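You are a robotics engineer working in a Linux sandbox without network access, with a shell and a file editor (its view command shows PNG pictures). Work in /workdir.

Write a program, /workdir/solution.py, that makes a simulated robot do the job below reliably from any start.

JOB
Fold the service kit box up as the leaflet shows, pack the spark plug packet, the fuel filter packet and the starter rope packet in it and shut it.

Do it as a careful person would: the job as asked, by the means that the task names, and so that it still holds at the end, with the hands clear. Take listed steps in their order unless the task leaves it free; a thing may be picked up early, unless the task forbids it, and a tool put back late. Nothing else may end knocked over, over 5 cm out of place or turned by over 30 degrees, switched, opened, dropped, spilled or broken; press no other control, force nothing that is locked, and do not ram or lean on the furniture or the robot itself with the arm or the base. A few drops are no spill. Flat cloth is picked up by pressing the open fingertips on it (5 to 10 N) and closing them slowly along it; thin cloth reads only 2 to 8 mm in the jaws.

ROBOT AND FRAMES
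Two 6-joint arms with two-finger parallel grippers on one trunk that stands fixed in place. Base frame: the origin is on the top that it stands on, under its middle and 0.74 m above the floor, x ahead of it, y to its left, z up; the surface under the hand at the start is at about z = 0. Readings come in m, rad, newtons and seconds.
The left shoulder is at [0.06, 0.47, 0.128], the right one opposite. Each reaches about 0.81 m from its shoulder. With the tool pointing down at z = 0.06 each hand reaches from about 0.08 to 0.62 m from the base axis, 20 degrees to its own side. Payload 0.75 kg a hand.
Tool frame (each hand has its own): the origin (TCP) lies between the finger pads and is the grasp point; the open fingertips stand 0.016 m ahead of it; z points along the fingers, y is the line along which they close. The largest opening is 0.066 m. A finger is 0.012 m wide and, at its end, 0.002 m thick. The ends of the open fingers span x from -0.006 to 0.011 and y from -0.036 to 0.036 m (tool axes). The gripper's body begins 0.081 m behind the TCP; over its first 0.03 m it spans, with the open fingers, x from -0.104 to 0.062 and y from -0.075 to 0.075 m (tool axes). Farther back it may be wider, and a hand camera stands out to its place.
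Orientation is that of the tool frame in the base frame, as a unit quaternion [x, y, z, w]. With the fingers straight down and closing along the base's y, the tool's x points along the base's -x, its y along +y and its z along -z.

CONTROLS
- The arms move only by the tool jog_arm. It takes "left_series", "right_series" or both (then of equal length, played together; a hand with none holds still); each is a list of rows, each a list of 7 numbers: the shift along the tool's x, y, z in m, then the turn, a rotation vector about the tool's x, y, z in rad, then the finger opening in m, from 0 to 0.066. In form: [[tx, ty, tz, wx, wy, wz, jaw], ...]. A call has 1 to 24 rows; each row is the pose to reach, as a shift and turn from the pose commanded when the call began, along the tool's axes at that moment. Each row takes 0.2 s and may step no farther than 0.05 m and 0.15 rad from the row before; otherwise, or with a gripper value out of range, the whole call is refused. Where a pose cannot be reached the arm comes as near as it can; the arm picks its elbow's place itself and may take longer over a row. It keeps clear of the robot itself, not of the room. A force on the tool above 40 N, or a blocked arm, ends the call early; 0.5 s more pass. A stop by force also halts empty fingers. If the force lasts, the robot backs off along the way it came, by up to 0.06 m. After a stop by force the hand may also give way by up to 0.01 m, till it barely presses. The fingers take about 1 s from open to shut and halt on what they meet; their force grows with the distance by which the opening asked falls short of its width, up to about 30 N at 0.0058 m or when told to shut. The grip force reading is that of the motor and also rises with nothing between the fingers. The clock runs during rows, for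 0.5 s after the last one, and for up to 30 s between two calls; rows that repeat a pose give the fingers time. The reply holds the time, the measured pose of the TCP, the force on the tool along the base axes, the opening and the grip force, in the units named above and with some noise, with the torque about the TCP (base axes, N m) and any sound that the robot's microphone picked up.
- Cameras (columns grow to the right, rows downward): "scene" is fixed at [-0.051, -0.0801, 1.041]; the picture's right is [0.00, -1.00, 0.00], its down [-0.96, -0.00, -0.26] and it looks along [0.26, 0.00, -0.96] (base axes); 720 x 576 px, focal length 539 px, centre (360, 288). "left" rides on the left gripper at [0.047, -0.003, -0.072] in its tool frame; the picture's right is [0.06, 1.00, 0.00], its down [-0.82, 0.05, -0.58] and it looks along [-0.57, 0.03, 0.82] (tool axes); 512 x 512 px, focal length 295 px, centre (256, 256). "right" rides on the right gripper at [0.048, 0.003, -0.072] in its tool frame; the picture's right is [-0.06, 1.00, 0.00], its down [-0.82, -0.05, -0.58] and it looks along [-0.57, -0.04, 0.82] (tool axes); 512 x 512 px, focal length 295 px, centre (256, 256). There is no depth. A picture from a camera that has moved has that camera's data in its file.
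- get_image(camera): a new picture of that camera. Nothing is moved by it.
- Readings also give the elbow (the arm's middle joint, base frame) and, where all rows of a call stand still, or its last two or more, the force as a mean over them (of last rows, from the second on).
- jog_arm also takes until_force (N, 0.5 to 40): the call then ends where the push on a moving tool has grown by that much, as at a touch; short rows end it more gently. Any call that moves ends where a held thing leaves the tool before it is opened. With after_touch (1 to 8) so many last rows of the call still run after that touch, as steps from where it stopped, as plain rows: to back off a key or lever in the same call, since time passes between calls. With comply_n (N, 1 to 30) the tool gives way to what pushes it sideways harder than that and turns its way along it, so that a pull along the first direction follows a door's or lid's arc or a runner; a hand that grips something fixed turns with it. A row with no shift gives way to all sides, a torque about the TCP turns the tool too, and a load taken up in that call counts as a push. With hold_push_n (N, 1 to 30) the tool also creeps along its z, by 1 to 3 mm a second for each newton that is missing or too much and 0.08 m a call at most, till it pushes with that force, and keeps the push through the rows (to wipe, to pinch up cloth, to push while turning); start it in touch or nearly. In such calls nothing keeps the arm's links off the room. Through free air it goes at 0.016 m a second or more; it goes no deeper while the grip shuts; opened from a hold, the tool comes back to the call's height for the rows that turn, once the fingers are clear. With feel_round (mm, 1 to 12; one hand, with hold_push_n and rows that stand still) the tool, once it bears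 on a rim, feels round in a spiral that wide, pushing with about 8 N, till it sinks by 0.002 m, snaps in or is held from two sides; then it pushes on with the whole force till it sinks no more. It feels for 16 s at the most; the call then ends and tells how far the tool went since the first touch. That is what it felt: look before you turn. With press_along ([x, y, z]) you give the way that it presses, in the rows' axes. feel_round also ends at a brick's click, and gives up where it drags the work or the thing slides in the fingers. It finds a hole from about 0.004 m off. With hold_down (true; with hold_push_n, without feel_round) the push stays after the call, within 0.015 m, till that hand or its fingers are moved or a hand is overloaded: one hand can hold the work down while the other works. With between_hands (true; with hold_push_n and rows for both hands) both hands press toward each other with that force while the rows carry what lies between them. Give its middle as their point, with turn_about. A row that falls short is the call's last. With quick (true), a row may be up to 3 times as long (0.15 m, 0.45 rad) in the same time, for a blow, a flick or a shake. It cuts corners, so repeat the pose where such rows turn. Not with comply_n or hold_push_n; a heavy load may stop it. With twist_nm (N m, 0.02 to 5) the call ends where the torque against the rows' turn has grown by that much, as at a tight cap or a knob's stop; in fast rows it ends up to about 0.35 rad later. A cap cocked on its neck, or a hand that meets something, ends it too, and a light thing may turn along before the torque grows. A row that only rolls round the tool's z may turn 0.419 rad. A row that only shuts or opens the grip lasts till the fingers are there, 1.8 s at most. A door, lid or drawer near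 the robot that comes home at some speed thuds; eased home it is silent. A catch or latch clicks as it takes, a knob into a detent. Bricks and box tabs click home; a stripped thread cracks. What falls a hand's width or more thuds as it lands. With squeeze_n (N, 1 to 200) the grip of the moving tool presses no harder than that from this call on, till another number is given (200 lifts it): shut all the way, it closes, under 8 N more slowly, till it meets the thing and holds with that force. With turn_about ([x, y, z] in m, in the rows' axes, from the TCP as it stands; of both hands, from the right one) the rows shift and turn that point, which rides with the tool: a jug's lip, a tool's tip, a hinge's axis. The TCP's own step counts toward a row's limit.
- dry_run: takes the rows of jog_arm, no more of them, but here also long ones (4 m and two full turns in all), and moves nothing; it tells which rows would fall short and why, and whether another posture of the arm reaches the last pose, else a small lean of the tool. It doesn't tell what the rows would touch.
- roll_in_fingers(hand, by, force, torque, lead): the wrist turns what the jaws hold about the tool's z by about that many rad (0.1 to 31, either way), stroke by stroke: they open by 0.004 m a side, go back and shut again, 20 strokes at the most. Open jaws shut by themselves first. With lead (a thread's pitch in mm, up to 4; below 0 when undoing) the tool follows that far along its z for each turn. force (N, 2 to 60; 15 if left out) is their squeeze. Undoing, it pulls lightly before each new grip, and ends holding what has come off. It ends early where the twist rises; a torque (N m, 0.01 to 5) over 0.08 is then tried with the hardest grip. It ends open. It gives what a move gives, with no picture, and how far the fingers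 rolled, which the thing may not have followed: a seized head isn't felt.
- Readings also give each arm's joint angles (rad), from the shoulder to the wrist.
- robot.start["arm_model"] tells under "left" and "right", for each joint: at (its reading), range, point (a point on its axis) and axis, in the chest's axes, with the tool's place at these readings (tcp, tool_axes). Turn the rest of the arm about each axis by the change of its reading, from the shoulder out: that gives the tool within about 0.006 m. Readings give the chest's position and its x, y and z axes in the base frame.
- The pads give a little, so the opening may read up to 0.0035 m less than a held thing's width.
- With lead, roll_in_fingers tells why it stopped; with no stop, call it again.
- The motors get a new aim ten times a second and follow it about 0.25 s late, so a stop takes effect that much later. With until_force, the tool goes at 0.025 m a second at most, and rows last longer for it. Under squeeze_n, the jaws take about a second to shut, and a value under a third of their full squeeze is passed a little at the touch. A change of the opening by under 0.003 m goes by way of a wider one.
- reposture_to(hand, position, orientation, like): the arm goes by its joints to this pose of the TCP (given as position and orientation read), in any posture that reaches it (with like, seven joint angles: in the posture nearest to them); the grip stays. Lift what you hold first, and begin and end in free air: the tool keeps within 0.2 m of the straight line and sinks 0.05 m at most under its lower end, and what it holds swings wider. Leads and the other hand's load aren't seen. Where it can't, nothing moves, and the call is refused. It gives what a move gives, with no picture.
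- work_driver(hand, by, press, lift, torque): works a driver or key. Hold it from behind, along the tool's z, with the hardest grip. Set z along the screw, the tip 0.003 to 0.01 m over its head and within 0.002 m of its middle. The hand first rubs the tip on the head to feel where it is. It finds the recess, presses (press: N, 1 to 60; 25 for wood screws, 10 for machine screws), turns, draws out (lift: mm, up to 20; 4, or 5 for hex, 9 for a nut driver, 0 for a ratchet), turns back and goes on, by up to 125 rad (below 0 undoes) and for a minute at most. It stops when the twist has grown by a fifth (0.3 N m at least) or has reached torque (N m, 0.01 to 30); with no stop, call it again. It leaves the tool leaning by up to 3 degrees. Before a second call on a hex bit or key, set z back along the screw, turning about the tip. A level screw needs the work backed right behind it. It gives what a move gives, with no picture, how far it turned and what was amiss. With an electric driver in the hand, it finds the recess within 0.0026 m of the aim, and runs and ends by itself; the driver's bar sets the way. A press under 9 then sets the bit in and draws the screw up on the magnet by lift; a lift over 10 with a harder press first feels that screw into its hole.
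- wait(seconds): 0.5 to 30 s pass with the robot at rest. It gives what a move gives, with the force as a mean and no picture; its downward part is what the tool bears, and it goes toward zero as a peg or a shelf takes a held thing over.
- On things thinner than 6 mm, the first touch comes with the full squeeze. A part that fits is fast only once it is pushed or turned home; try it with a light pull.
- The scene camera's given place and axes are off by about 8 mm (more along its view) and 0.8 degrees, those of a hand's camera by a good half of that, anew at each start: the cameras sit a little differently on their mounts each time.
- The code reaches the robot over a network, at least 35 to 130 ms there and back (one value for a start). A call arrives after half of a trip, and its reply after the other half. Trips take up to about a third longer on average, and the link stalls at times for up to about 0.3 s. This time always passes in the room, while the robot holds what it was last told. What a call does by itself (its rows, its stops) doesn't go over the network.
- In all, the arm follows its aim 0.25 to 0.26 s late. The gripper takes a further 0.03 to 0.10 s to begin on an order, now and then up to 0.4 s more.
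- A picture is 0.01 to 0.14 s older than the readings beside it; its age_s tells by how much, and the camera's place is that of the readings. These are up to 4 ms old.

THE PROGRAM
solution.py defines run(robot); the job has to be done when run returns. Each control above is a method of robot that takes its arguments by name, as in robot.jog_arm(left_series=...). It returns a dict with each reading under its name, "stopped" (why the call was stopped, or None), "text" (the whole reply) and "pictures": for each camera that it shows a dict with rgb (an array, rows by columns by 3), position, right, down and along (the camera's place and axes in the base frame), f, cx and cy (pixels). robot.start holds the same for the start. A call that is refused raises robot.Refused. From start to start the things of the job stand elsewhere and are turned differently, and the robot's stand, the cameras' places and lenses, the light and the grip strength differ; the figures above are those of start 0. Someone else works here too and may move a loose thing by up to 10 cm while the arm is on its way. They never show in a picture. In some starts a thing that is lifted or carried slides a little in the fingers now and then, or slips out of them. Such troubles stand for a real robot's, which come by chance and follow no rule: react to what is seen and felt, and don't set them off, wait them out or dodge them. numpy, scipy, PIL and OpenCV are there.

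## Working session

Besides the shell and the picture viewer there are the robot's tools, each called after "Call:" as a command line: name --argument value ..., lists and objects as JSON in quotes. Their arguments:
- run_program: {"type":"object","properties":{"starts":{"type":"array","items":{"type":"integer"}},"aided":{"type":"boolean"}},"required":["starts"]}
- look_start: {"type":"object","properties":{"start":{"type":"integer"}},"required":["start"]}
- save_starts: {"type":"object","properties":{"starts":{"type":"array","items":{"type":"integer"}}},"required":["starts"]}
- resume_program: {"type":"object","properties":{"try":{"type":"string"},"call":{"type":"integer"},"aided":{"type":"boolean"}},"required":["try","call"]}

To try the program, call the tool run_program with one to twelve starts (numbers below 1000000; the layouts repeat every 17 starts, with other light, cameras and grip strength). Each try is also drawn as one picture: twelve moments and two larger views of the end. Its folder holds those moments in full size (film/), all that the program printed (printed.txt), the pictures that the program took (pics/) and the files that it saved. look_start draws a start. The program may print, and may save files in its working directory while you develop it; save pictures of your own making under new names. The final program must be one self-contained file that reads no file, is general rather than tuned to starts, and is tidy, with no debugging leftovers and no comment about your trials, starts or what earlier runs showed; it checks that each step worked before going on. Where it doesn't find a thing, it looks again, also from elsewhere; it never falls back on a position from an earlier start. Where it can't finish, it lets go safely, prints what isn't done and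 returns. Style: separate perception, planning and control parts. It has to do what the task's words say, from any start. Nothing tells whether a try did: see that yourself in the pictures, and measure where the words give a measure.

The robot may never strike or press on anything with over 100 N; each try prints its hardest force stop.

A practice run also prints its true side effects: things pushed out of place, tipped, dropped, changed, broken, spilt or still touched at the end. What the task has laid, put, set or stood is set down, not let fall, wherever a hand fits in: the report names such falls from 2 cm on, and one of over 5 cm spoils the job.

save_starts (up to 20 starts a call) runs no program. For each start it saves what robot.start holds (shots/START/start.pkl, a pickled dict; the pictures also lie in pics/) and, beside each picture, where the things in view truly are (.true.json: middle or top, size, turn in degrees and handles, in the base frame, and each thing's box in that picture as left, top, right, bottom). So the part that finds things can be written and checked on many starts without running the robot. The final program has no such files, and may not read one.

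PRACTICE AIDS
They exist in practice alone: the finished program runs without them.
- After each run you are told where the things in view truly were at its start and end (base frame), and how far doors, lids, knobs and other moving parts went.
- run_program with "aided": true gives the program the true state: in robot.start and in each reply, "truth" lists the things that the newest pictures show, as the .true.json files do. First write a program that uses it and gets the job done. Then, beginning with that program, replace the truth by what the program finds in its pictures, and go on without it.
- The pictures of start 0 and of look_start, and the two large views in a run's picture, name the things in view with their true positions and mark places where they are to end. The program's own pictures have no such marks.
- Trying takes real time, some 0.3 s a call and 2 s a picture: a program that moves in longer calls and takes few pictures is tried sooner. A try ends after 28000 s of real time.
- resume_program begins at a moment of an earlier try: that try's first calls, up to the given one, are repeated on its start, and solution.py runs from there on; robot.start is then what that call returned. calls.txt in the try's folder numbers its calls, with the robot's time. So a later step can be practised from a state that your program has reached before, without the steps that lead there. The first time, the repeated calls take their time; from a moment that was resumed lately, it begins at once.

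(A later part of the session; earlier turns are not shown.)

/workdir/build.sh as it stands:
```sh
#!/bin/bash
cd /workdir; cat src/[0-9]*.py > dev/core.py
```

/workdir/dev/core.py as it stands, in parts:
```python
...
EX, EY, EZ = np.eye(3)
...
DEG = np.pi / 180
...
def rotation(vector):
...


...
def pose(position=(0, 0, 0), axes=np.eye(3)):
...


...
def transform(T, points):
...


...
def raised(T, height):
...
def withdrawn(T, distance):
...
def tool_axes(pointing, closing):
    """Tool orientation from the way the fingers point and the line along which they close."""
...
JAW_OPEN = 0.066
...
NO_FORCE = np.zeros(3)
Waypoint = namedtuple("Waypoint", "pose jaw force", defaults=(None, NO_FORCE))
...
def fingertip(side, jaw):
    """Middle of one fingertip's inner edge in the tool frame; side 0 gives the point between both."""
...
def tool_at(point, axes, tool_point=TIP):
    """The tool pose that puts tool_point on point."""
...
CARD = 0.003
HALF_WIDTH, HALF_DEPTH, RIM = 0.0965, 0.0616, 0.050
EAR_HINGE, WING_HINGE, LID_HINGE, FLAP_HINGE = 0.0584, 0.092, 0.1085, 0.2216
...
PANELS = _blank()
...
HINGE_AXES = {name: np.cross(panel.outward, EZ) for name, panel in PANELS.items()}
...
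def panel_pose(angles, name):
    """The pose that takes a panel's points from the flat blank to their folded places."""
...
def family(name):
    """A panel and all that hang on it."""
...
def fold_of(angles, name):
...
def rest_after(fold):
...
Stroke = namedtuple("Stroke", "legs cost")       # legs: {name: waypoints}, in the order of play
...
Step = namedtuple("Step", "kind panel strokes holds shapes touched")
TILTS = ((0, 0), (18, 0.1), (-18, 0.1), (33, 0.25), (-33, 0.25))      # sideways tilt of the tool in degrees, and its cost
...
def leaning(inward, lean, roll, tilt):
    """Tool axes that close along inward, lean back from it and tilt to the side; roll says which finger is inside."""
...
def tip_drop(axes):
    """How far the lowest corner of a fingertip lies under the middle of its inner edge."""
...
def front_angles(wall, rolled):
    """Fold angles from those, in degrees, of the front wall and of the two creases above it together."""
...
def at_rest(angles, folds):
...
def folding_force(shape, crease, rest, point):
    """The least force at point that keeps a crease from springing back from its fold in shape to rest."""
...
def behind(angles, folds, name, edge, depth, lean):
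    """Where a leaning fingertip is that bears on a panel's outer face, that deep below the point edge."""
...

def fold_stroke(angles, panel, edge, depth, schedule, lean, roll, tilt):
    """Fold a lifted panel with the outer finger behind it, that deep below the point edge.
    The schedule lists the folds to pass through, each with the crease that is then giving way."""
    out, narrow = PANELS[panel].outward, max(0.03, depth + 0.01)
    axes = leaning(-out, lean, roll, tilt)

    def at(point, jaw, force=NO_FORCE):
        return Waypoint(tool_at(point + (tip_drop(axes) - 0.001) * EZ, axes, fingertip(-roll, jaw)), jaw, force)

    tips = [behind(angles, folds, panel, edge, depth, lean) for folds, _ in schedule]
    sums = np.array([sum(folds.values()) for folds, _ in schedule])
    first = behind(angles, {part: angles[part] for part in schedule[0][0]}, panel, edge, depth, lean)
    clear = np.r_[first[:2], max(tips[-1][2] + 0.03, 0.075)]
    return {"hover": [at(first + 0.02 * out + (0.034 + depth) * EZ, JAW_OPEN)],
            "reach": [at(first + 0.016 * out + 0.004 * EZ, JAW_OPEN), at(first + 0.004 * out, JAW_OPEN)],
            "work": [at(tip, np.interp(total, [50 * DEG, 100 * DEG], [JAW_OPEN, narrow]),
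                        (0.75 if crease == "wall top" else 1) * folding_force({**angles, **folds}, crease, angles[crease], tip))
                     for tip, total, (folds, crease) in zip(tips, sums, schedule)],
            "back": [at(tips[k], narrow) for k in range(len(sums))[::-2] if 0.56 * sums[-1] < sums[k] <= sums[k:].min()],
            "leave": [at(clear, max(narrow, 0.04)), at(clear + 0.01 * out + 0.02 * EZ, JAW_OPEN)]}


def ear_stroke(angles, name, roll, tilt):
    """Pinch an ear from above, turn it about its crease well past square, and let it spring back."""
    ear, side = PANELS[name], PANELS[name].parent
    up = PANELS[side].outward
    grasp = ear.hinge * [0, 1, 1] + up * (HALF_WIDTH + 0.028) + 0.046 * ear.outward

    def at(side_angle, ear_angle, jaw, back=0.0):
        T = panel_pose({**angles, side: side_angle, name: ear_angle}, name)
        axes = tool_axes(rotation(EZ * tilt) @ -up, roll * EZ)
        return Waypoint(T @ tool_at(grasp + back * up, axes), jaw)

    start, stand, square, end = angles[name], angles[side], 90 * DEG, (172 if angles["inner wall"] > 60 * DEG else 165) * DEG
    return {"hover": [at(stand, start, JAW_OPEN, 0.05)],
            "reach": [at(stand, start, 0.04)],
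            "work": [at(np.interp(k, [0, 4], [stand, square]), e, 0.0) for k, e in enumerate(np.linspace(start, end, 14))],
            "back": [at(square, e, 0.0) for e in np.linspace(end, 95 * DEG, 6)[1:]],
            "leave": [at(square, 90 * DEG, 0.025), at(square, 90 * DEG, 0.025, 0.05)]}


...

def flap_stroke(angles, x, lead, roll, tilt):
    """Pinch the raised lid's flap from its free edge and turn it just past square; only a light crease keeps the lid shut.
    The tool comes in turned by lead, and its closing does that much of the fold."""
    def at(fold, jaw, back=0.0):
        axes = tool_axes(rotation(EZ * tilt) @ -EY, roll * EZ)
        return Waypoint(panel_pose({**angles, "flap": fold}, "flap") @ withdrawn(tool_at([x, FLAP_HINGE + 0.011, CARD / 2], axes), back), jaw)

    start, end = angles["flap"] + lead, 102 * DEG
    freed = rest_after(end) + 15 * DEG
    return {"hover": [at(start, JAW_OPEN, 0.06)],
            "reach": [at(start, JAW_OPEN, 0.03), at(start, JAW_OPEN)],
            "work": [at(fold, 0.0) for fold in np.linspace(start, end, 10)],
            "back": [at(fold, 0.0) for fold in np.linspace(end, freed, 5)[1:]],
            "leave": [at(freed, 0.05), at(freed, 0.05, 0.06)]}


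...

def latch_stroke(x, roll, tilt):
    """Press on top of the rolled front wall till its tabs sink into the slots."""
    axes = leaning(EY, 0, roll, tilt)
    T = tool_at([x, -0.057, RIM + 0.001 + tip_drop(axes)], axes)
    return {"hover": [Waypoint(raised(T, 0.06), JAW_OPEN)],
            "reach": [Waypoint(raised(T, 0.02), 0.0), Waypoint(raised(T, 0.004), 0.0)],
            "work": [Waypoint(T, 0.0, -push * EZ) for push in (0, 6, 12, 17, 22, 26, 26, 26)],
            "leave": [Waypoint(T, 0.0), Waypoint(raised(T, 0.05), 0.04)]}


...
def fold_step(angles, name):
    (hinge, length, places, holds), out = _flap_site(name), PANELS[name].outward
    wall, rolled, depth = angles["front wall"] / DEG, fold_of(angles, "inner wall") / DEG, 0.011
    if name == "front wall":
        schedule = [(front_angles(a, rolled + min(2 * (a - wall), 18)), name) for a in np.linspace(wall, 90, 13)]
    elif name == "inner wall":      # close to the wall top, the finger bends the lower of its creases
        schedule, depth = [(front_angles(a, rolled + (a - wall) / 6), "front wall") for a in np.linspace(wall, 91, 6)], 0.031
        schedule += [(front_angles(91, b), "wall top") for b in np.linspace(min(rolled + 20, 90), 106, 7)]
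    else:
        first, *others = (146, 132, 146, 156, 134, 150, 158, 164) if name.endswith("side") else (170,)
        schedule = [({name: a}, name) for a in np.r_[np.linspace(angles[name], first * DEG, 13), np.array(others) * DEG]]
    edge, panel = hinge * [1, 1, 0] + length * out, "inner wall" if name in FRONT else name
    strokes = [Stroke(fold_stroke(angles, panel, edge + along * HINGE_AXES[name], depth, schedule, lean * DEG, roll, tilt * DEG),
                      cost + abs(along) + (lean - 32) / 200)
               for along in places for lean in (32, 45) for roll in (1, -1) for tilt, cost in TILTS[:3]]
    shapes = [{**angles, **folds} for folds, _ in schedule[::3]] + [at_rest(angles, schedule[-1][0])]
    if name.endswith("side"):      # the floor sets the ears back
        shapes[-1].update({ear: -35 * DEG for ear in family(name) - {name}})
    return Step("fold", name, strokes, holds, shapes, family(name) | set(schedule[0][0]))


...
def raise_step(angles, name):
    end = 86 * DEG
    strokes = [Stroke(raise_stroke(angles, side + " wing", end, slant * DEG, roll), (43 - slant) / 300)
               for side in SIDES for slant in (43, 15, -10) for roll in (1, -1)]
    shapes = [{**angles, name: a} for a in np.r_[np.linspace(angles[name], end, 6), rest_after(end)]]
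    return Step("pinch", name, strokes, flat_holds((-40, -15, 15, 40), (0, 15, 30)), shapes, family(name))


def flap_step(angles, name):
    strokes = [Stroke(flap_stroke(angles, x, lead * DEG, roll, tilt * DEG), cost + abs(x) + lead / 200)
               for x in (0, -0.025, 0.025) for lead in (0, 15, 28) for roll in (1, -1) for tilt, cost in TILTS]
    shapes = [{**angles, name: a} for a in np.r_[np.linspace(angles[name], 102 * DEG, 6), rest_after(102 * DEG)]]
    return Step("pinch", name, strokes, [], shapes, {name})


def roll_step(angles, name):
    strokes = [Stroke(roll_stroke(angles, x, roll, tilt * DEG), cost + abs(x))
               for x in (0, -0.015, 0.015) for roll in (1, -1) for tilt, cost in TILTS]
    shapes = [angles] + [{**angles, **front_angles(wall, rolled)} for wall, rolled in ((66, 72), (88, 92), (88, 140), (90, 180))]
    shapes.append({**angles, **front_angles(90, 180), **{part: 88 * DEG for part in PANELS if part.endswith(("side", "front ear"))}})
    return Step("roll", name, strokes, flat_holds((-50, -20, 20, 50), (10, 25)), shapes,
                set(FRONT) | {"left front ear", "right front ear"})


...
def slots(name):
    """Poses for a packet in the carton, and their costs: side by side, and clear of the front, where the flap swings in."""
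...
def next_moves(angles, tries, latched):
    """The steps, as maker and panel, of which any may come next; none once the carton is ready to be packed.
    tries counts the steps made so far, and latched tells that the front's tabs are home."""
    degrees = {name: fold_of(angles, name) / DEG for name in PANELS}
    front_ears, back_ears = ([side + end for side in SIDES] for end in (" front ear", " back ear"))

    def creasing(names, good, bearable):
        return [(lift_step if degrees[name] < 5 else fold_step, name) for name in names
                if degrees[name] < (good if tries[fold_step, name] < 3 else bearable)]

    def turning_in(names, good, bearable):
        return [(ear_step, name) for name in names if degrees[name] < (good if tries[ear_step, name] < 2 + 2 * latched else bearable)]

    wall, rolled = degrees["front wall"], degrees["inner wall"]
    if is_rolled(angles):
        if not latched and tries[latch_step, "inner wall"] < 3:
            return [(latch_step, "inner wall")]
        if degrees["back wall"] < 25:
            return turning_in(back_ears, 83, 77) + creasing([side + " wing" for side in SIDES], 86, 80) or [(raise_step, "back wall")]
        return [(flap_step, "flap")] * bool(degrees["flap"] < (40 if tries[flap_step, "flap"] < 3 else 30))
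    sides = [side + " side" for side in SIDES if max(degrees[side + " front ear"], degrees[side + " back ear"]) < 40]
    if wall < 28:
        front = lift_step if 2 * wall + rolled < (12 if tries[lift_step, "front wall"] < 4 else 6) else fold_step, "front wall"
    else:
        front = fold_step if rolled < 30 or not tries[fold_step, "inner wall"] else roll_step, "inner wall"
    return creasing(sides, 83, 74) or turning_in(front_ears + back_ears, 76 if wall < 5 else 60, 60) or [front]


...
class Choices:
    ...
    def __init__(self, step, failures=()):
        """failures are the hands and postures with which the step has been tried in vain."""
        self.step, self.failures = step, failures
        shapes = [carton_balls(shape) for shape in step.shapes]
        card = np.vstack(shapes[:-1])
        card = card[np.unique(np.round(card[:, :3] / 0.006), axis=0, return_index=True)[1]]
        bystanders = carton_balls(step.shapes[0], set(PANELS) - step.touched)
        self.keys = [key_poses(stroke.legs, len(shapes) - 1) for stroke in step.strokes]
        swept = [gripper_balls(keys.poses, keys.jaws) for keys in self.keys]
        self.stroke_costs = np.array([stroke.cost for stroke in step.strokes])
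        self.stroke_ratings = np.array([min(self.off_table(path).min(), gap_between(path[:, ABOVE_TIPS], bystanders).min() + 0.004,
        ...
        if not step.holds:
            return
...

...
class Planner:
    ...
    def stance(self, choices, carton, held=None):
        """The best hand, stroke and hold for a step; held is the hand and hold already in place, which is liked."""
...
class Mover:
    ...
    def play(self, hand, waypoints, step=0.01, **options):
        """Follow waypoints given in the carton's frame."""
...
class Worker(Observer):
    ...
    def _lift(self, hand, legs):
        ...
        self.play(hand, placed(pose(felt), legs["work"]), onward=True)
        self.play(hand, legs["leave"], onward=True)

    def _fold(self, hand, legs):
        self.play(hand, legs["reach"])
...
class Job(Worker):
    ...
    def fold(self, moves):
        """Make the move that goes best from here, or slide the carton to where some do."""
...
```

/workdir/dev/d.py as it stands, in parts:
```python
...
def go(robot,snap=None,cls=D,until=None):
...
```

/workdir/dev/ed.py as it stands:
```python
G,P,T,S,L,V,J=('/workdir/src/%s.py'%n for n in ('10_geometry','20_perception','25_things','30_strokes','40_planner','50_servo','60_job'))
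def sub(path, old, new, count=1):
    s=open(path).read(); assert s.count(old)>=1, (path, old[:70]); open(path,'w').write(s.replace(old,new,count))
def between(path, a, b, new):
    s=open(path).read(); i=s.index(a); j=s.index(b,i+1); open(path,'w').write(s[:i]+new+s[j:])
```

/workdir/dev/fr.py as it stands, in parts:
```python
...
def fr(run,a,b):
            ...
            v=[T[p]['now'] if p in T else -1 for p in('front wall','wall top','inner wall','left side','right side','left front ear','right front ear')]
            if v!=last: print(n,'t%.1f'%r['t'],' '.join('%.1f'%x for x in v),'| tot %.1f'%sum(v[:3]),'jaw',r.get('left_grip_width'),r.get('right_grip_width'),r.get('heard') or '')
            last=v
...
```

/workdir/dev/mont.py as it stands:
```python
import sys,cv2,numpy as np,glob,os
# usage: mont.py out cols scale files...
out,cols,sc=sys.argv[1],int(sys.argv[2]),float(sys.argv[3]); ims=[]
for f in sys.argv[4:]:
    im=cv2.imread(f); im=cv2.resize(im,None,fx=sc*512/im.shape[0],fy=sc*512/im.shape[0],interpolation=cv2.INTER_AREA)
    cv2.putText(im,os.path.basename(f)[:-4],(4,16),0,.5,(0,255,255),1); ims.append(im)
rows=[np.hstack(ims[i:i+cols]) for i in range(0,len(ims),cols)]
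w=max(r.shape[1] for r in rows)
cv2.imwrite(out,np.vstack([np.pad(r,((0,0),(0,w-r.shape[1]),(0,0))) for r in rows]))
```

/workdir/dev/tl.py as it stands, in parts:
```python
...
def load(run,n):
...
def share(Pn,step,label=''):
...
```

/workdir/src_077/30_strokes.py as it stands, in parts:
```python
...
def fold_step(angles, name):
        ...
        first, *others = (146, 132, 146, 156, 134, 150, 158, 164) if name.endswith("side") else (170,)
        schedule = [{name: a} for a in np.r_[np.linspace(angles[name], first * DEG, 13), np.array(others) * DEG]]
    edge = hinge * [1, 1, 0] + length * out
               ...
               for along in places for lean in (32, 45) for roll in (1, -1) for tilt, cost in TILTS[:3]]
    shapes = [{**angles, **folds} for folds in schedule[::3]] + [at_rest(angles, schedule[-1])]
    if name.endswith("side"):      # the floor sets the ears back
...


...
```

```bash
cd /workdir && python3 - <<'E'
import sys; sys.path.insert(0,'dev')
from ed import *
between(S,'def flap_stroke(','def latch_stroke(','''def bend_stroke(angles, name, tip, end, down, lead, roll, tilt):
    """Pinch a raised panel from its free edge, with the fingertips at tip, and turn it about its crease till the folds are as in end.
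    The table takes up the crease's moment if the hand bears down so hard. The tool comes in turned by lead, and its closing
    does that much of the fold."""
    axes = tool_axes(rotation(EZ * tilt) @ -PANELS[name].outward, roll * EZ)

    def at(folds, jaw, back=0.0, down=0.0):
        return Waypoint(panel_pose({**angles, **folds}, name) @ withdrawn(tool_at(tip, axes), back), jaw, -down * EZ)

    def between(a, b, t):
        return {part: a[part] + t * (b[part] - a[part]) for part in end}

    start, freed = {**angles, name: angles[name] + lead}, {**angles, name: rest_after(end[name]) + 15 * DEG}
    return {"hover": [at(start, JAW_OPEN, 0.07)],
            "reach": [at(start, JAW_OPEN, 0.03), at(start, JAW_OPEN)],
            "work": [at(between(start, end, t), 0.0, down=down * min(4 * t, 1)) for t in np.linspace(0, 1, 12)],
            "back": [at(between(end, freed, t), 0.0, down=down * (1 - t)) for t in np.linspace(0, 1, 5)[1:]],
            "leave": [at(freed, 0.05), at(freed, 0.05, 0.07)]}


def roll_stroke(angles, x, roll, tilt):
    """Roll the inner wall over with the inner fingertip while the outer one backs the front wall, and pinch it home."""
    def at(wall, rolled, lean, forward=0, down=0, away=0.0):
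        T = panel_pose({**angles, **front_angles(wall, rolled)}, "inner wall")
        point = transform(T, [x, np.interp(rolled, (110, 155), (-0.1476, -0.155)), -away])
        jaw = max(point[1] + HALF_DEPTH + CARD / 2, 0.04 * (rolled < 110), 0.008) / np.cos(lean * DEG)
        return Waypoint(tool_at(point, leaning(EY, lean * DEG, roll, tilt), fingertip(roll, jaw)), jaw - 0.002, np.array([0, forward, -down]))

    def backing(wall, push=0, away=0.0):
        T = panel_pose({**angles, "front wall": wall * DEG}, "front wall")
        axes = leaning(EY, np.clip(93 - wall, 32, 45) * DEG, roll, tilt)
        return Waypoint(tool_at(transform(T, [x, -0.097, -away]), axes, fingertip(-roll, JAW_OPEN)), JAW_OPEN, push * T[:3, 2])

    wall, rolled, shares = angles["front wall"] / DEG, fold_of(angles, "inner wall") / DEG, np.linspace(0, 1, 7)
    if rolled < 80:
        near = at(wall, rolled, 32, away=0.008)
        rising = [at(wall + t * (87 - wall), rolled + t * (92 - rolled), 32, 2 * np.sin(np.pi * t) + 1.5 * t, 6 * t * t) for t in shares]
    else:      # pressed while it hangs over the ears, the inner wall would only bend them
        near, rising = backing(wall, away=0.01), [backing(wall + t * (87 - wall), 8 * t) for t in shares]
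    tabs_down = at(89, 160, 0)
    # The tabs catch on the floor, and get past it only when the pinched wall is drawn upwards.
    # They would spring across their slots, were the wall not pushed down as the fingers ease off.
    return {"hover": [Waypoint(pose([0, -0.02, 0.035]) @ near.pose, JAW_OPEN)],
            "reach": [near],
            "work": rising + [at(*state) for state in ((88, 110, 22, 3, 8 * (rolled < 100)), (88, 125, 13, 4, 9), (88, 140, 6, 3, 8), (89, 155, 0, 2, 6))],
            "tuck": [Waypoint(tabs_down.pose, 0.0, np.array([0, -0.4, 1]) * pull) for pull in (0, 3, 6, 9, 12, 12, 15, 15, 15)],
            "seat": [Waypoint(at(90, 180, 0).pose, jaw / 1000, -10 * EZ) for jaw in (0, 0, 3, 6, 6, 6, 6, 9, 9, 12)],
            "leave": [Waypoint(at(90, 180, 0).pose, 0.03), Waypoint(raised(tabs_down.pose, 0.065), 0.03)]}


''')
between(S,'def flap_step(','def roll_step(','''def bend_step(angles, name):
    """Only a light crease of the flap keeps the lid shut. The inner wall is turned together with the wall top, about the lower
    of their creases; left to itself, the upper one might take all of the roll, and the tabs would not reach their slots."""
    if name == "flap":
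        crease, y, end, down = name, FLAP_HINGE + 0.011, {name: 102 * DEG}, 0
    else:
        angles = {**angles, "wall top": fold_of(angles, name), "inner wall": 0.0}
        crease, y, end, down = "wall top", -0.1107, {"front wall": 33 * DEG, "wall top": 106 * DEG}, 9
    strokes = [Stroke(bend_stroke(angles, crease, [x, y, CARD / 2], end, down, lead * DEG, roll, tilt * DEG), cost + abs(x) + lead / 200)
               for x in (0, -0.02, 0.02) for lead in (0, 15, 28) for roll in (1, -1) for tilt, cost in TILTS]
    shapes = [{**angles, **{part: angles[part] + t * (end[part] - angles[part]) for part in end}} for t in np.linspace(0, 1, 6)]
    return Step("pinch", name, strokes, [], shapes + [at_rest(angles, end)], family(crease) | set(end))


''')
sub(S,'''        schedule = [(front_angles(a, rolled + min(2 * (a - wall), 18)), name) for a in np.linspace(wall, 90, 13)]
    elif name == "inner wall":      # close to the wall top, the finger bends the lower of its creases
        schedule, depth = [(front_angles(a, rolled + (a - wall) / 6), "front wall") for a in np.linspace(wall, 91, 6)], 0.031
        schedule += [(front_angles(91, b), "wall top") for b in np.linspace(min(rolled + 20, 90), 106, 7)]
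''','''        schedule = [front_angles(a, rolled + min(2 * (a - wall), 18)) for a in np.linspace(wall, 86, 13)]
''')
sub(S,"schedule = [({name: a}, name) for a in","schedule = [{name: a} for a in")
sub(S,'''    wall, rolled, depth = angles["front wall"] / DEG, fold_of(angles, "inner wall") / DEG, 0.011
    if name == "front wall":
''','''    if name == "front wall":
        wall, rolled = angles["front wall"] / DEG, fold_of(angles, "inner wall") / DEG
''')
sub(S,"fold_stroke(angles, panel, edge + along * HINGE_AXES[name], depth, schedule,","fold_stroke(angles, name, panel, edge + along * HINGE_AXES[name], schedule,")
sub(S,"for folds, _ in schedule[::3]] + [at_rest(angles, schedule[-1][0])]","for folds in schedule[::3]] + [at_rest(angles, schedule[-1])]")
sub(S,"shapes, family(name) | set(schedule[0][0]))","shapes, family(name))")
between(S,'def fold_stroke(','def ear_stroke(','''def fold_stroke(angles, crease, panel, edge, schedule, lean, roll, tilt):
    """Fold a crease with the outer finger behind a lifted panel, a little below the point edge, through the folds in schedule."""
    out, axes, depth, narrow = PANELS[panel].outward, leaning(-PANELS[panel].outward, lean, roll, tilt), 0.011, 0.03

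    def at(point, jaw, force=NO_FORCE):
        return Waypoint(tool_at(point + (tip_drop(axes) - 0.001) * EZ, axes, fingertip(-roll, jaw)), jaw, force)

    tips = [behind(angles, folds, panel, edge, depth, lean) for folds in schedule]
    sums = np.array([sum(folds.values()) for folds in schedule])
    first = behind(angles, {part: angles[part] for part in schedule[0]}, panel, edge, depth, lean)
    clear = np.r_[first[:2], max(tips[-1][2] + 0.03, 0.075)]
    return {"hover": [at(first + 0.02 * out + 0.045 * EZ, JAW_OPEN)],
            "reach": [at(first + 0.016 * out + 0.004 * EZ, JAW_OPEN), at(first + 0.004 * out, JAW_OPEN)],
            "work": [at(tip, np.interp(total, [50 * DEG, 100 * DEG], [JAW_OPEN, narrow]), folding_force({**angles, **folds}, crease, angles[crease], tip))
                     for tip, total, folds in zip(tips, sums, schedule)],
            "back": [at(tips[k], narrow) for k in range(len(sums))[::-2] if 0.56 * sums[-1] < sums[k] <= sums[k:].min()],
            "leave": [at(clear, 0.04), at(clear + 0.01 * out + 0.02 * EZ, JAW_OPEN)]}


''')
sub(S,'''[(flap_step, "flap")] * bool(degrees["flap"] < (40 if tries[flap_step, "flap"] < 3 else 30))''','''[(bend_step, "flap")] * bool(degrees["flap"] < (40 if tries[bend_step, "flap"] < 3 else 30))''')
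sub(S,'''front = fold_step if rolled < 30 or not tries[fold_step, "inner wall"] else roll_step, "inner wall"''','''front = bend_step if rolled < (42 if tries[bend_step, "inner wall"] < 3 else 30) else roll_step, "inner wall"''')
sub(S,'''    if wall < 28:''','''    if wall < 28 and rolled < 42:''')
sub(J,'''        self.play(hand, legs["leave"], onward=True)

    def _latch''','''        self.play(hand, [point._replace(pose=here) for point in legs["seat"]], onward=True)
        self.play(hand, legs["leave"], onward=True)

    def _latch''')
sub(L,"self.stroke_costs = np.array([stroke.cost for stroke in step.strokes])","self.stroke_costs = np.array([stroke.cost for stroke in step.strokes], float)")
E
grep -n "flap_step\|flap_stroke" src/*.py dev/tl.py; ./build.sh; cat dev/tl.py; ls runs/079_start{1,3,5,7,8,9,11}/snap*.pkl | tr '\n' ' ' | sed 's/runs.079_//g;s/.pkl//g;s/start[0-9]*.snap//g' | head -c 1200
```

```text
dev/tl.py:17:    B={**A,'back wall':36*DEG}; st=flap_step(B,'flap'); ch=share(Pn,st)[0]; print(ch.stroke_ratings[:30])
from d import *
import time
np.set_printoptions(precision=2)
def load(run,n):
    st=pickle.load(open('/workdir/runs/%s/snap%d.pkl'%(run,n),'rb'))
    E=Estimator(); E.__dict__.update(st['E']); R=Room(); R.__dict__.update(st['room']); return E,R,Planner(R,E)
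def share(Pn,step,label=''):
    t=time.time(); ch=Choices(step); gaps=Pn.carton_clearance(step.shapes[0],Pn.places); pl=Pn.places[gaps>.008]; pl=pl[np.random.default_rng(0).permutation(len(pl))[:500]]
    sc=Pn.survey(ch,pl); best=np.argsort(-sc)[:6]
    print(label,step.kind,step.panel,'share %.2f %.2f'%((sc>.4).mean(),(sc>.7).mean()),[round(float(Pn.stance(ch,table_pose(*pl[k])).score),2) for k in best],'%.0fs'%(time.time()-t),flush=True)
    return ch,pl,sc
if __name__=='__main__':
    E,R,Pn=load('065_start6',415); A=E.angles
    for name,ang in (('left wing',{**A,'left wing':0}),('left side',FLAT),('inner wall',{**A,'front wall':0,'wall top':0,'inner wall':0,'left wing':0,'right wing':0})):
        share(Pn,lift_step(ang,name))
    share(Pn,raise_step(A,'back wall'))
    B={**A,'back wall':36*DEG}; st=flap_step(B,'flap'); ch=share(Pn,st)[0]; print(ch.stroke_ratings[:30])
    for k in range(3): share(Pn,st._replace(strokes=st.strokes[10*k:10*k+10]),'lead%d'%k)
    share(Pn,shut_step({**B,'flap':50*DEG},'lid'))
120 137 153 164 184 196 217 237 258 268 286 310 338 35 358 374 396 417 439 447 45 471 495 56 67 82 97 116 127 148 168 185 203 224 246 267 278 300 323 346 37 371 393 425 448 47 471 494 527 58 69 85 97 106 117 134 159 178 198 208 211 234 252 267 285 304 317 355 378 399 408 430 452 47 476 513 533 58 68 78 95 181 198 213 233 258 276 304 321 342 363 382 40 404 423 443 461 482 519 544 55 567 589 611 633 668 68 687 700 78 109 128 146 156 175 188 204 222 242 264 283 301 313 333 35 352 371 394 43 442 462 475 494 54 65 78 95 118 129 148 160 177 195 217 236 246 264 287 307 333 354 36 377 391 412 435 457 46 466 60 71 88 98 108 126 140 162 217 237 258 278 297 316 333 342 367 37 387 405 421 437 462 47 483 508 526 57 68 84 
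```

```bash
cd /workdir && cat > dev/t1.py <<'E'
from tl import *
for run,n in (('079_start7',283),('079_start3',304),('079_start9',316),('079_start1',338)):
    E,R,Pn=load(run,n); A=E.angles; print(run,[round(A[k]/DEG) for k in FRONT],[m[0].__name__ for m in next_moves(A,Counter(),False)])
    st=bend_step(A,'inner wall') if fold_of(A,'inner wall')<42*DEG else roll_step(A,'inner wall')
    ch=share(Pn,st)[0]; print(' ratings',np.round(ch.stroke_ratings[:30],1),'here',Pn.stance(ch,E.carton).score)
share(Pn,roll_step({**A,'front wall':42*DEG,'wall top':52*DEG,'inner wall':2*DEG},'inner wall'))
E
cd dev && python3 t1.py
```

```text
079_start7 [44, 15, 0] ['bend_step']
 pinch inner wall share 0.80 0.53 [1.0, 1.0, 1.0, 1.0, 1.0, 1.0] 5s
 ratings [ 1.4  1.4 -0.9  0.4 -2.5  1.4 -0.9  1.4 -2.5  0.4  1.4  1.4 -0.8  0.4 -2.5  1.4 -0.8  1.4 -2.5  0.4  1.4  1.4 -0.8  0.4 -2.5  1.4 -0.8  1.4 -2.5  0.4] here 0.925
079_start3 [47, 2, 10] ['bend_step']
 pinch inner wall share 0.83 0.62 [1.0, 1.0, 1.0, 1.0, 1.0, 1.0] 5s
 ratings [ 1.4  1.3 -0.9  0.5 -2.5  1.4 -0.9  1.4 -2.5  0.3  1.4  1.3 -0.8  0.5 -2.5  1.4 -0.8  1.4 -2.5  0.3  1.4  1.3 -0.8  0.5 -2.5  1.4 -0.8  1.4 -2.5  0.3] here 0.825
079_start9 [44, 12, -6] ['bend_step']
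 pinch inner wall share 0.60 0.41 [1.0, 1.0, 1.0, 1.0, 1.0, 1.0] 5s
 ratings [ 1.4  1.4 -0.8  0.5 -2.5  1.4 -0.8  1.4 -2.5  0.4  1.4  1.4 -0.8  0.5 -2.5  1.4 -0.8  1.4 -2.5  0.4  1.4  1.4 -0.8  0.5 -2.5  1.4 -0.8  1.4 -2.5  0.4] here 0.9442980352353608
079_start1 [51, 61, 57] ['roll_step']
 roll inner wall share 0.45 0.06 [0.71, 0.71, 0.71, 0.71, 0.71, 0.71] 5s
 ratings [ 3.   2.9  0.9  1.5 -1.6  3.   0.9  2.9 -1.6  1.5  3.1  2.4  0.8 -0.2 -1.7  3.   0.8  3.8 -1.6  2.4  3.   3.8  0.8  2.4 -1.6  3.1  0.8  2.4 -1.7 -0.2] here 0.5518229907413527
 roll inner wall share 0.44 0.10 [0.73, 0.73, 0.73, 0.73, 0.73, 0.73] 4s
```

```bash
cd /workdir && cat > solution.py <<'E'
import sys; sys.path.insert(0,'/workdir/dev')
from d import *
def run(robot): go(robot,[('079_start7',283),('079_start3',304),('079_start1',338)],until=lambda s:s.latched or s.tries[roll_step,'inner wall']>2)
E
```

```text
(no output)
```

Call:
resume_program --try "079_start7" --call 283 --aided true

```text
start 7: the program ran to its end; ended at 784 s after 38 calls; force stops 0; side effects: kit box is still touched; picture: runs/080_start7/film.png
truly, at the start (base frame, m): service kit box middle [0.177, -0.262, 0.002], turned 119.0 degrees; spark plug packet middle [0.287, 0.094, 0.01], turned -1.0 degrees; service kit box inside top [0.176, -0.263, 0.003], turned 119.0 degrees; fuel filter packet middle [0.123, -0.02, 0.01], turned 100.0 degrees; starter rope packet middle [0.474, 0.135, 0.009], turned 76.0 degrees; box leaflet middle [0.46, -0.183, 0.133], turned -86.0 degrees; service kit box right front ear middle [0.195, -0.114, 0.002], turned to -0.0 degrees (shut 90.0, open 0.0); service kit box inner wall middle [0.298, -0.194, 0.002], turned to -0.0 degrees (shut 90.0, open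 0.0); service kit box left front ear middle [0.312, -0.324, 0.002], turned to -0.0 degrees (shut 90.0, open 0.0); service kit box wall top middle [0.275, -0.207, 0.002], turned to -0.0 degrees (shut 90.0, open 0.0); service kit box front wall middle [0.251, -0.22, 0.002], turned to -0.0 degrees (shut 90.0, open 0.0); service kit box left side middle [0.236, -0.367, 0.002], turned to 0.0 degrees (shut 90.0, open 0.0); service kit box right side middle [0.118, -0.157, 0.002], turned to 0.0 degrees (shut 90.0, open 0.0); service kit box left back ear middle [0.162, -0.408, 0.002], turned to 0.0 degrees (shut 90.0, open 0.0); service kit box back wall middle [0.103, -0.303, 0.002], turned to -0.0 degrees (shut 90.0, open 0.0); red spray tip middle [0.18, 0.35, 0.008], turned -83.0 degrees
truly, at the end (base frame, m): service kit box middle [0.144, -0.144, 0.001], turned 118.0 degrees; spark plug packet middle [0.421, 0.433, 0.01], turned 180.0 degrees; service kit box inside top [0.142, -0.144, 0.003], turned 118.0 degrees; fuel filter packet middle [0.333, 0.434, 0.01], turned 30.0 degrees; starter rope packet middle [0.332, 0.522, 0.009], turned 60.0 degrees; service kit box back wall middle [0.068, -0.183, 0.002], turned to 0.1 degrees (shut 90.0, open 0.0); service kit box left back ear middle [0.122, -0.234, 0.025], turned to 83.5 degrees (shut 90.0, open 0.0); service kit box left side middle [0.189, -0.229, 0.025], turned to 89.0 degrees (shut 90.0, open 0.0); service kit box inner wall middle [0.192, -0.118, 0.027], turned to 98.5 degrees (shut 90.0, open 0.0); service kit box right back ear middle [0.056, -0.11, 0.025], turned to 81.6 degrees (shut 90.0, open 0.0); service kit box front wall middle [0.198, -0.115, 0.025], turned to 89.5 degrees (shut 90.0, open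 0.0); service kit box wall top middle [0.195, -0.116, 0.049], turned to 80.5 degrees (shut 90.0, open 0.0); service kit box right side middle [0.099, -0.058, 0.025], turned to 89.3 degrees (shut 90.0, open 0.0); service kit box right front ear middle [0.164, -0.057, 0.025], turned to 89.6 degrees (shut 90.0, open 0.0); service kit box lid middle [-0.003, -0.22, 0.002], turned to -0.1 degrees (shut 90.0, open 0.0); service kit box left lid wing middle [0.045, -0.318, 0.002], turned to 0.1 degrees (shut 90.0, open 0.0)
truly, parts that move: service kit box right front ear turns from 90 (shut) to 0 (open) degrees: -0 at the start, -48.4 to 155.9 on the way, 89.6 at the end; service kit box inner wall turns from 90 (shut) to 0 (open) degrees: -0 at the start, -0.3 to 109.6 on the way, 98.5 at the end; service kit box left front ear turns from 90 (shut) to 0 (open) degrees: -0 at the start, -72.2 to 161.2 on the way, 89.6 at the end; service kit box wall top turns from 90 (shut) to 0 (open) degrees: -0 at the start, -0.6 to 109.3 on the way, 80.5 at the end; service kit box front wall turns from 90 (shut) to 0 (open) degrees: -0 at the start, -2.1 to 90.7 on the way, 89.5 at the end; service kit box left side turns from 90 (shut) to 0 (open) degrees: 0 at the start, 0 to 159.9 on the way, 89 at the end; service kit box right side turns from 90 (shut) to 0 (open) degrees: 0 at the start, 0 to 153.3 on the way, 89.3 at the end; service kit box left back ear turns from 90 (shut) to 0 (open) degrees: 0 at the start, -72.2 to 159.4 on the way, 83.5 at the end
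321 t783 c10 ROLL IW @308 l 0.49/0.12 (2) -> FW89 WT86(80) IW93(98) LS88 LFE88 RS89 RFE88 e[-0.  4.
```

```bash
cd /workdir; cat runs/080*/say.txt | cut -c1-200; sed -i "s/'t%.1f'%r\['t'\]/'t%.1f'%r.get('t',0)/" dev/fr.py
```

```text
298 t728 c6 PINCH IW @288 r 0.93/0.07 (2) -> FW40(42) WT47(56) IW16(1) e[-1.  2. -0.]
   [311] STOP in row 9 (left hand): the held thing left the tool; 
   [318] heard click, click
321 t783 c10 ROLL IW @308 l 0.49/0.12 (2) -> FW89 WT86(80) IW93(98) LS88 LFE88 RS89 RFE88 e[-0.  4.  0.]
```

```bash
cd /workdir && python3 dev/fr.py 080_start7 284 330; python3 dev/an.py 080_start7 288 316 | cut -c1-140
```

```text
== 080_start7
284 t692.0 43.8 13.9 1.4 83.4 83.2 83.2 82.4 | tot 59.1 jaw 0.0663 0.0002 
290 t706.9 42.6 24.5 5.4 83.4 83.2 83.0 82.2 | tot 72.5 jaw 0.0663 0.0024 
291 t709.9 21.3 109.3 7.0 83.4 83.2 83.0 82.2 | tot 137.6 jaw 0.0663 0.0024 
292 t711.3 42.1 67.7 3.0 83.4 83.2 82.9 82.2 | tot 112.8 jaw 0.0663 0.0021 
293 t714.3 42.1 56.1 1.3 83.4 83.2 82.9 82.2 | tot 99.5 jaw 0.0663 0.0502 
296 t723.5 42.1 56.1 1.3 83.4 -1.0 82.9 -1.0 | tot 99.5 jaw 0.0663 0.0659 
297 t728.2 42.1 56.1 1.3 83.4 83.2 82.9 82.2 | tot 99.5 jaw 0.0663 0.0659 
299 t735.4 -1.0 56.1 1.3 83.4 -1.0 82.9 -1.0 | tot 56.4 jaw 0.0663 0.0659 
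300 t740.9 42.1 56.1 1.3 83.4 -1.0 82.9 -1.0 | tot 99.5 jaw 0.0663 0.0449 
301 t746.3 42.1 56.1 1.3 83.4 83.2 82.9 82.2 | tot 99.5 jaw 0.0663 0.0449 
309 t758.4 42.1 56.1 1.3 83.4 83.2 82.9 82.1 | tot 99.5 jaw 0.0456 0.0001 
310 t763.9 86.4 94.0 6.3 90.4 90.4 96.5 96.2 | tot 186.7 jaw 0.0457 0.0001 
311 t766.5 88.7 97.2 61.1 90.1 90.3 89.5 89.5 | tot 247.0 jaw 0.0254 0.0001 
312 t767.2 88.7 97.3 60.9 90.1 90.3 89.5 89.5 | tot 246.9 jaw 0.0257 0.0001 
313 t768.4 88.7 92.5 68.0 89.4 90.2 89.5 89.5 | tot 249.2 jaw 0.0232 0.0001 
314 t771.2 89.9 70.5 109.6 89.1 89.4 89.6 89.6 | tot 270.0 jaw 0.0086 0.0001 
315 t775.1 89.5 80.0 99.0 89.1 89.3 89.6 89.6 | tot 268.5 jaw 0.0121 0.0001 
316 t777.5 89.5 80.3 98.7 89.0 89.3 89.6 89.6 | tot 268.5 jaw 0.0305 0.0001 
317 t778.6 89.5 80.4 98.6 89.0 89.3 89.6 89.6 | tot 268.5 jaw 0.0305 0.0001 
318 t779.8 89.5 80.5 98.5 89.0 89.3 89.6 89.6 | tot 268.5 jaw 0.0662 0.0001 click, click
289 r8 [  0. -62.  49.][   0. -125.   30.] F[ 0.  3. -5.] box[-3.  2. -1.]    
290 r2 [  0. -93.  37.] F[-1.  2. -5.] box[-4.  6. -1.]  IW5 WT24  
291 r12 [ -3. -95.  22.] F[-1.  2. -7.] box[-6.  8. -2.]  IW7 WT109 FW21  
292 r4 [ -1. -95.  38.] F[ 7. -6.  0.] box[-7.  1.  0.]  IW3 WT68 FW42  
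293 r12 [ -1. -43.  90.][ -1. -89. 109.] F[-1.  2.  8.] box[-7.  1.  0.]  IW1 WT56  
294 r13 [ 24. -69. 170.][ -32. -103.  170.] F[ 8. -9.  6.] box[-7.  1.  0.]    
296 r17 [-315.   47.  191.][-373.   78.  191.] F[ 3.  9. -3.] box[-6. -1.  0.]    
297 l20 [  49. -124.  154.][ 47. -58. 154.] F[-16.   5.   6.] box[-6. -1.  0.]    
299 l20 [ 509. -401.  190.][ 451. -370.  190.] F[ 5.  7. -4.] box[-6. -1.  0.]    
300 r24 [-258.    9.  159.][-267.  -34.  160.] F[ 0. -0. -6.] box[-6. -1.  0.]    
301 r24 [-90. -17.  82.][-55.  -2.  57.] F[-1.  1. -5.] box[-6. -1.  0.]    
302 r6 [-33.   8.  59.][-16.  38.  31.] F[-3.  1. -4.] box[-6. -1.  0.]    
304 r4 [-22.  24.  19.] F[-2.  1. -6.] box[-2.  0.  0.]    
305 r5 [-21.  25.   4.] F[ -4.   0. -16.] box[-2.  0.  0.]    
306 r3 [-21.  25.   3.] F[ -1.   0. -26.] box[-2.  0.  0.]    
307 l17 [   4. -168.   78.][  15. -112.  111.] F[-19.  -1.   1.] box[-2.  0.  0.]    
309 l4 [   8. -140.   49.][  15. -102.   72.] F[ 1.  0. -3.] box[-2. -0.  0.]    
310 l24 [ 11. -66.  24.][ 18. -28.  48.] F[-6.  3. -6.] | r24 [-21.  25.   3.] F[ -5.  -3. -26.] box[-2. -0.  0.]  WT94 IW6 FW86 RFE96 LFE96
311 l9 [ 17. -66.  10.][ 17. -40.  11.] F[10. -3.  0.] | r9 [-21.  24.   4.] F[ 2. -2. -2.] box[-2. -1. -1.]  IW61 FW89 WT97 RFE90 LFE90 in 
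312 l1 [ 16. -66.  10.][ 16. -40.  10.] F[16. -2. -4.] | r1 [-21.  24.   3.] F[ -3.  -3. -23.] box[-3. -1. -1.]    
313 l2 [ 16. -66.  10.][ 16. -42.  10.] F[ 1.  6. -0.] box[-3. -1. -1.]  IW68 WT92  
314 l11 [ 12. -66.  14.][ 12. -57.  14.] F[ 2. -4. 20.] | r11 [-23.  25.   4.] F[  4.   6. -32.] box[-5. -1. -2.]  IW110 WT70  
315 l14 [ 21. -64.   6.][ 20. -52.   6.] F[ 9. -1. -4.] | r14 [-21.  26.   4.] F[  4.   2. -21.] box[-4.  1. -1.]  IW99 WT80  
316 l9 [ 14. -63.  91.][ 15. -33.  91.] F[ 7. -2.  5.] | r9 [-21.  26.   4.] F[  4.   3. -21.] box[-4.  1. -1.]    
```

```bash
cd /workdir && tail -12 runs/079_start14/say.txt | cut -c1-200; python3 dev/an.py 079_start14 578 590 | cut -c1-170; ls runs/079_start14/c5[89]*; cat dev/dv.py | head -30
```

```text
486 t1174 c121 FOLD LW @479 l 0.90/0.10 (2) -> IW89 LW91 e[-1.  1.  0.]
507 t1224 c124 PINCH BW @496 l 0.48/0.00 (2) -> BW35 RFE81(90) e[-1.  3.  0.]
523 t1270 c128 PINCH flap @512 l 0.90/0.10 (3) -> BW34 flap49 RFE81(90) e[0. 3. 0.]
537 t1305 c131 CARRY starter rope @528 l lean16 [335. 528.] -> in [-9.  9. 90.] [1. 2.]
550 t1337 c134 CARRY fuel filter @541 l lean32 [324. 439.] -> in [45.  2. 86.] [ 2. -2.]
563 t1367 c136 CARRY spark plug @554 l lean0 [416. 438.] -> in [-62.   2.  88.] [-1.  1.]
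563 t1367 c138 SLIDE [ 156. -105.  -50.] -> [200. -20. -60.]
570 t1389 c139    drag r pinch [200. -22. -60.]
   [582] STOP in row 16 (left hand): the held thing left the tool;
Trying again, as the flap has come down on the front wall.
597 t1447 c151 SHUT lid @578 l 0.55/0.03 (5) -> WT91 BW93(~36) lid87(39) flap88(54) RFE82(90) e[-2.  3.  0.]
The box is folded, packed and shut.
579 l9 [-23. 208.  66.][-24. 146.  88.] F[-2. -0. -5.] box[ 3. -1.  0.]    
580 l24 [-26.  38. 135.][-26. -24. 158.] F[17. -4.  3.] | r24 [ 84. -58.  51.] F[  4.   6. -26.] box[ 2. -1.  0.]  lid13 RBE90 BW90  
581 l8 [-24.  -7. 107.][-25. -69. 129.] F[-3. -2. -6.] | r8 [ 84. -58.  51.] F[  3.   1. -26.] box[ 2. -4.  1.]  lid48  
582 l16 [-25.  -3.  86.][-25. -45.  68.] F[15. -7.  0.] | r16 [ 84. -57.  51.] F[ 2. -2. -1.] box[ 4.  4. -2.]  flap91 lid71 RW90 in row 16 (left hand): the held  
583 l1 [-23.  -5.  78.][-23. -46.  64.] F[-16.  11.  -3.] | r1 [ 85. -58.  51.] F[  4. -10. -18.] box[ 5.  6. -3.]  flap85 lid75  
584 l2 [-22.   4.  81.][-22. -51.  62.] F[-8.  5.  2.] box[ 5.  6. -3.]  flap78  
585 l4 [-21.  -6. 119.][-20. -60. 100.] F[ 3. -3.  6.] box[ 5.  6. -3.]  flap58 lid58  
586 l5 [-19.  -6. 169.][-18. -61. 149.] F[ 20. -10.   8.] box[ 6.  6. -3.]  RBE88 lid38  
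587 r6 [116. -58.  86.] F[ 1.  1. 10.] box[ 6.  6. -3.]    
588  box[ 6.  6. -3.]    
589 l11 [-39. 205. 164.][ -8. 151. 186.] F[-18.  -5.  -4.] box[ 6.  8. -3.]  flap50 lid29 BW36  
runs/079_start14/c590_left.jpg
runs/079_start14/c592_left.jpg
runs/079_start14/c595_right.jpg
runs/079_start14/c597_right.jpg
# dv.py run:n ... : overlay with the TRUE folds (pose refined)
from ts2 import *
ims=[]
for a in sys.argv[1:]:
    r,n=a.split(':'); view,E,d=loadw(glob.glob('/workdir/runs/%s*/w%03d.pkl'%(r,int(n)))[0])
    E.expect_folds({k:t['now']*DEG for k,t in d['truth'].items() if k in PANELS and 'now' in t},.002); f=E.fit_carton(view); E.accept(f)
    ims.append(draw(view,E.carton_eye(view,E.state),E.angles,a+' %.0f %.2f'%f[2:4],1.0))
sheet(ims)
```

```bash
cd /workdir && python3 dev/an.py 079_start2 551 559 | cut -c1-170;  python3 dev/an.py 079_start10 565 573 | cut -c1-170; python3 dev/mont.py v/m.png 4 0.75 runs/079_start14/c59*.jpg
```

```text
551 l9 [-28. 208.  62.][-28. 146.  85.] F[-2.  0. -6.] box[-3. -1. -0.]    
552 l24 [-29.  39. 134.][-29. -23. 156.] F[11. -9.  3.] | r24 [ 86. -57.  51.] F[ -1.   1. -23.] box[-5. -2.  1.]  lid12 FW91 BW90  
553 l8 [-27.  -7. 106.][-27. -69. 128.] F[ 9. -9.  1.] | r8 [ 86. -57.  51.] F[ -1.  -0. -23.] box[-5. -3.  2.]  lid48  
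554 l16 [-28.  -4.  79.][-28. -44.  63.] F[ 11. -12.  -0.] | r16 [ 85. -57.  51.] F[1. 3. 1.] box[-5.  0. -0.]  flap106 lid73 LW89 BW85 in row 16 (left hand): the held  
555 l1 [-28.  -7.  73.][-27. -45.  59.] F[-12.  17.  -2.] | r1 [ 85. -57.  50.] F[  1.  -1. -17.] box[-4.  1. -0.]  lid77  
556 r6 [117. -56.  87.] F[3. 2. 7.] box[-3.  7. -1.]  flap93  
557 l6 [-24. -19.  49.][-24. -69.  51.] F[-12.  10.   0.] box[-2. -1.  1.]  flap89 lid92 BW90  
558 l11 [-24. -14. 141.][-22. -80. 144.] F[-1. -2.  8.] box[-2. -1.  1.]  lid94 flap86  
559  box[-2. -1.  1.]    
565 r9 [ 27. 147.  85.][ 27. 209.  62.] F[ 2. -1. -7.] box[ 4. -7.  1.]    
566 l24 [-86. -58.  51.] F[ -2.   6. -21.] | r24 [ 25. -22. 157.][ 25.  40. 134.] F[-12.  -8.   3.] box[ 4. -9. -0.]  lid12 LBE90 BW90 RBE90  
567 l8 [-86. -58.  51.] F[ -2.   5. -21.] | r8 [ 25. -68. 129.][ 25.  -6. 106.] F[-9. -7. -1.] box[  6. -10.  -0.]  lid48  
568 l16 [-86. -58.  51.] F[ -2.  -3. -21.] | r16 [ 25. -44.  58.][25. -3. 72.] F[ 9. 11.  0.] box[ 0. -2.  4.]  flap95 lid78 LW89 BW86  
569 l6 [-115.  -58.   79.] F[-1.  0.  7.] box[-1. -2.  5.]  flap93  
570 r6 [ 26. -69.  51.][ 25. -19.  48.] F[12. 10. -0.] box[  0. -11.   3.]  flap86 lid94 BW88  
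571 r11 [ 24. -79. 144.][ 24. -14. 140.] F[-0.  0.  9.] box[-0. -8.  3.]    
572 r13 [-33.   5. 158.][ 32.  -3. 158.] F[ 0. -0.  8.] box[-0. -8.  3.]    
```

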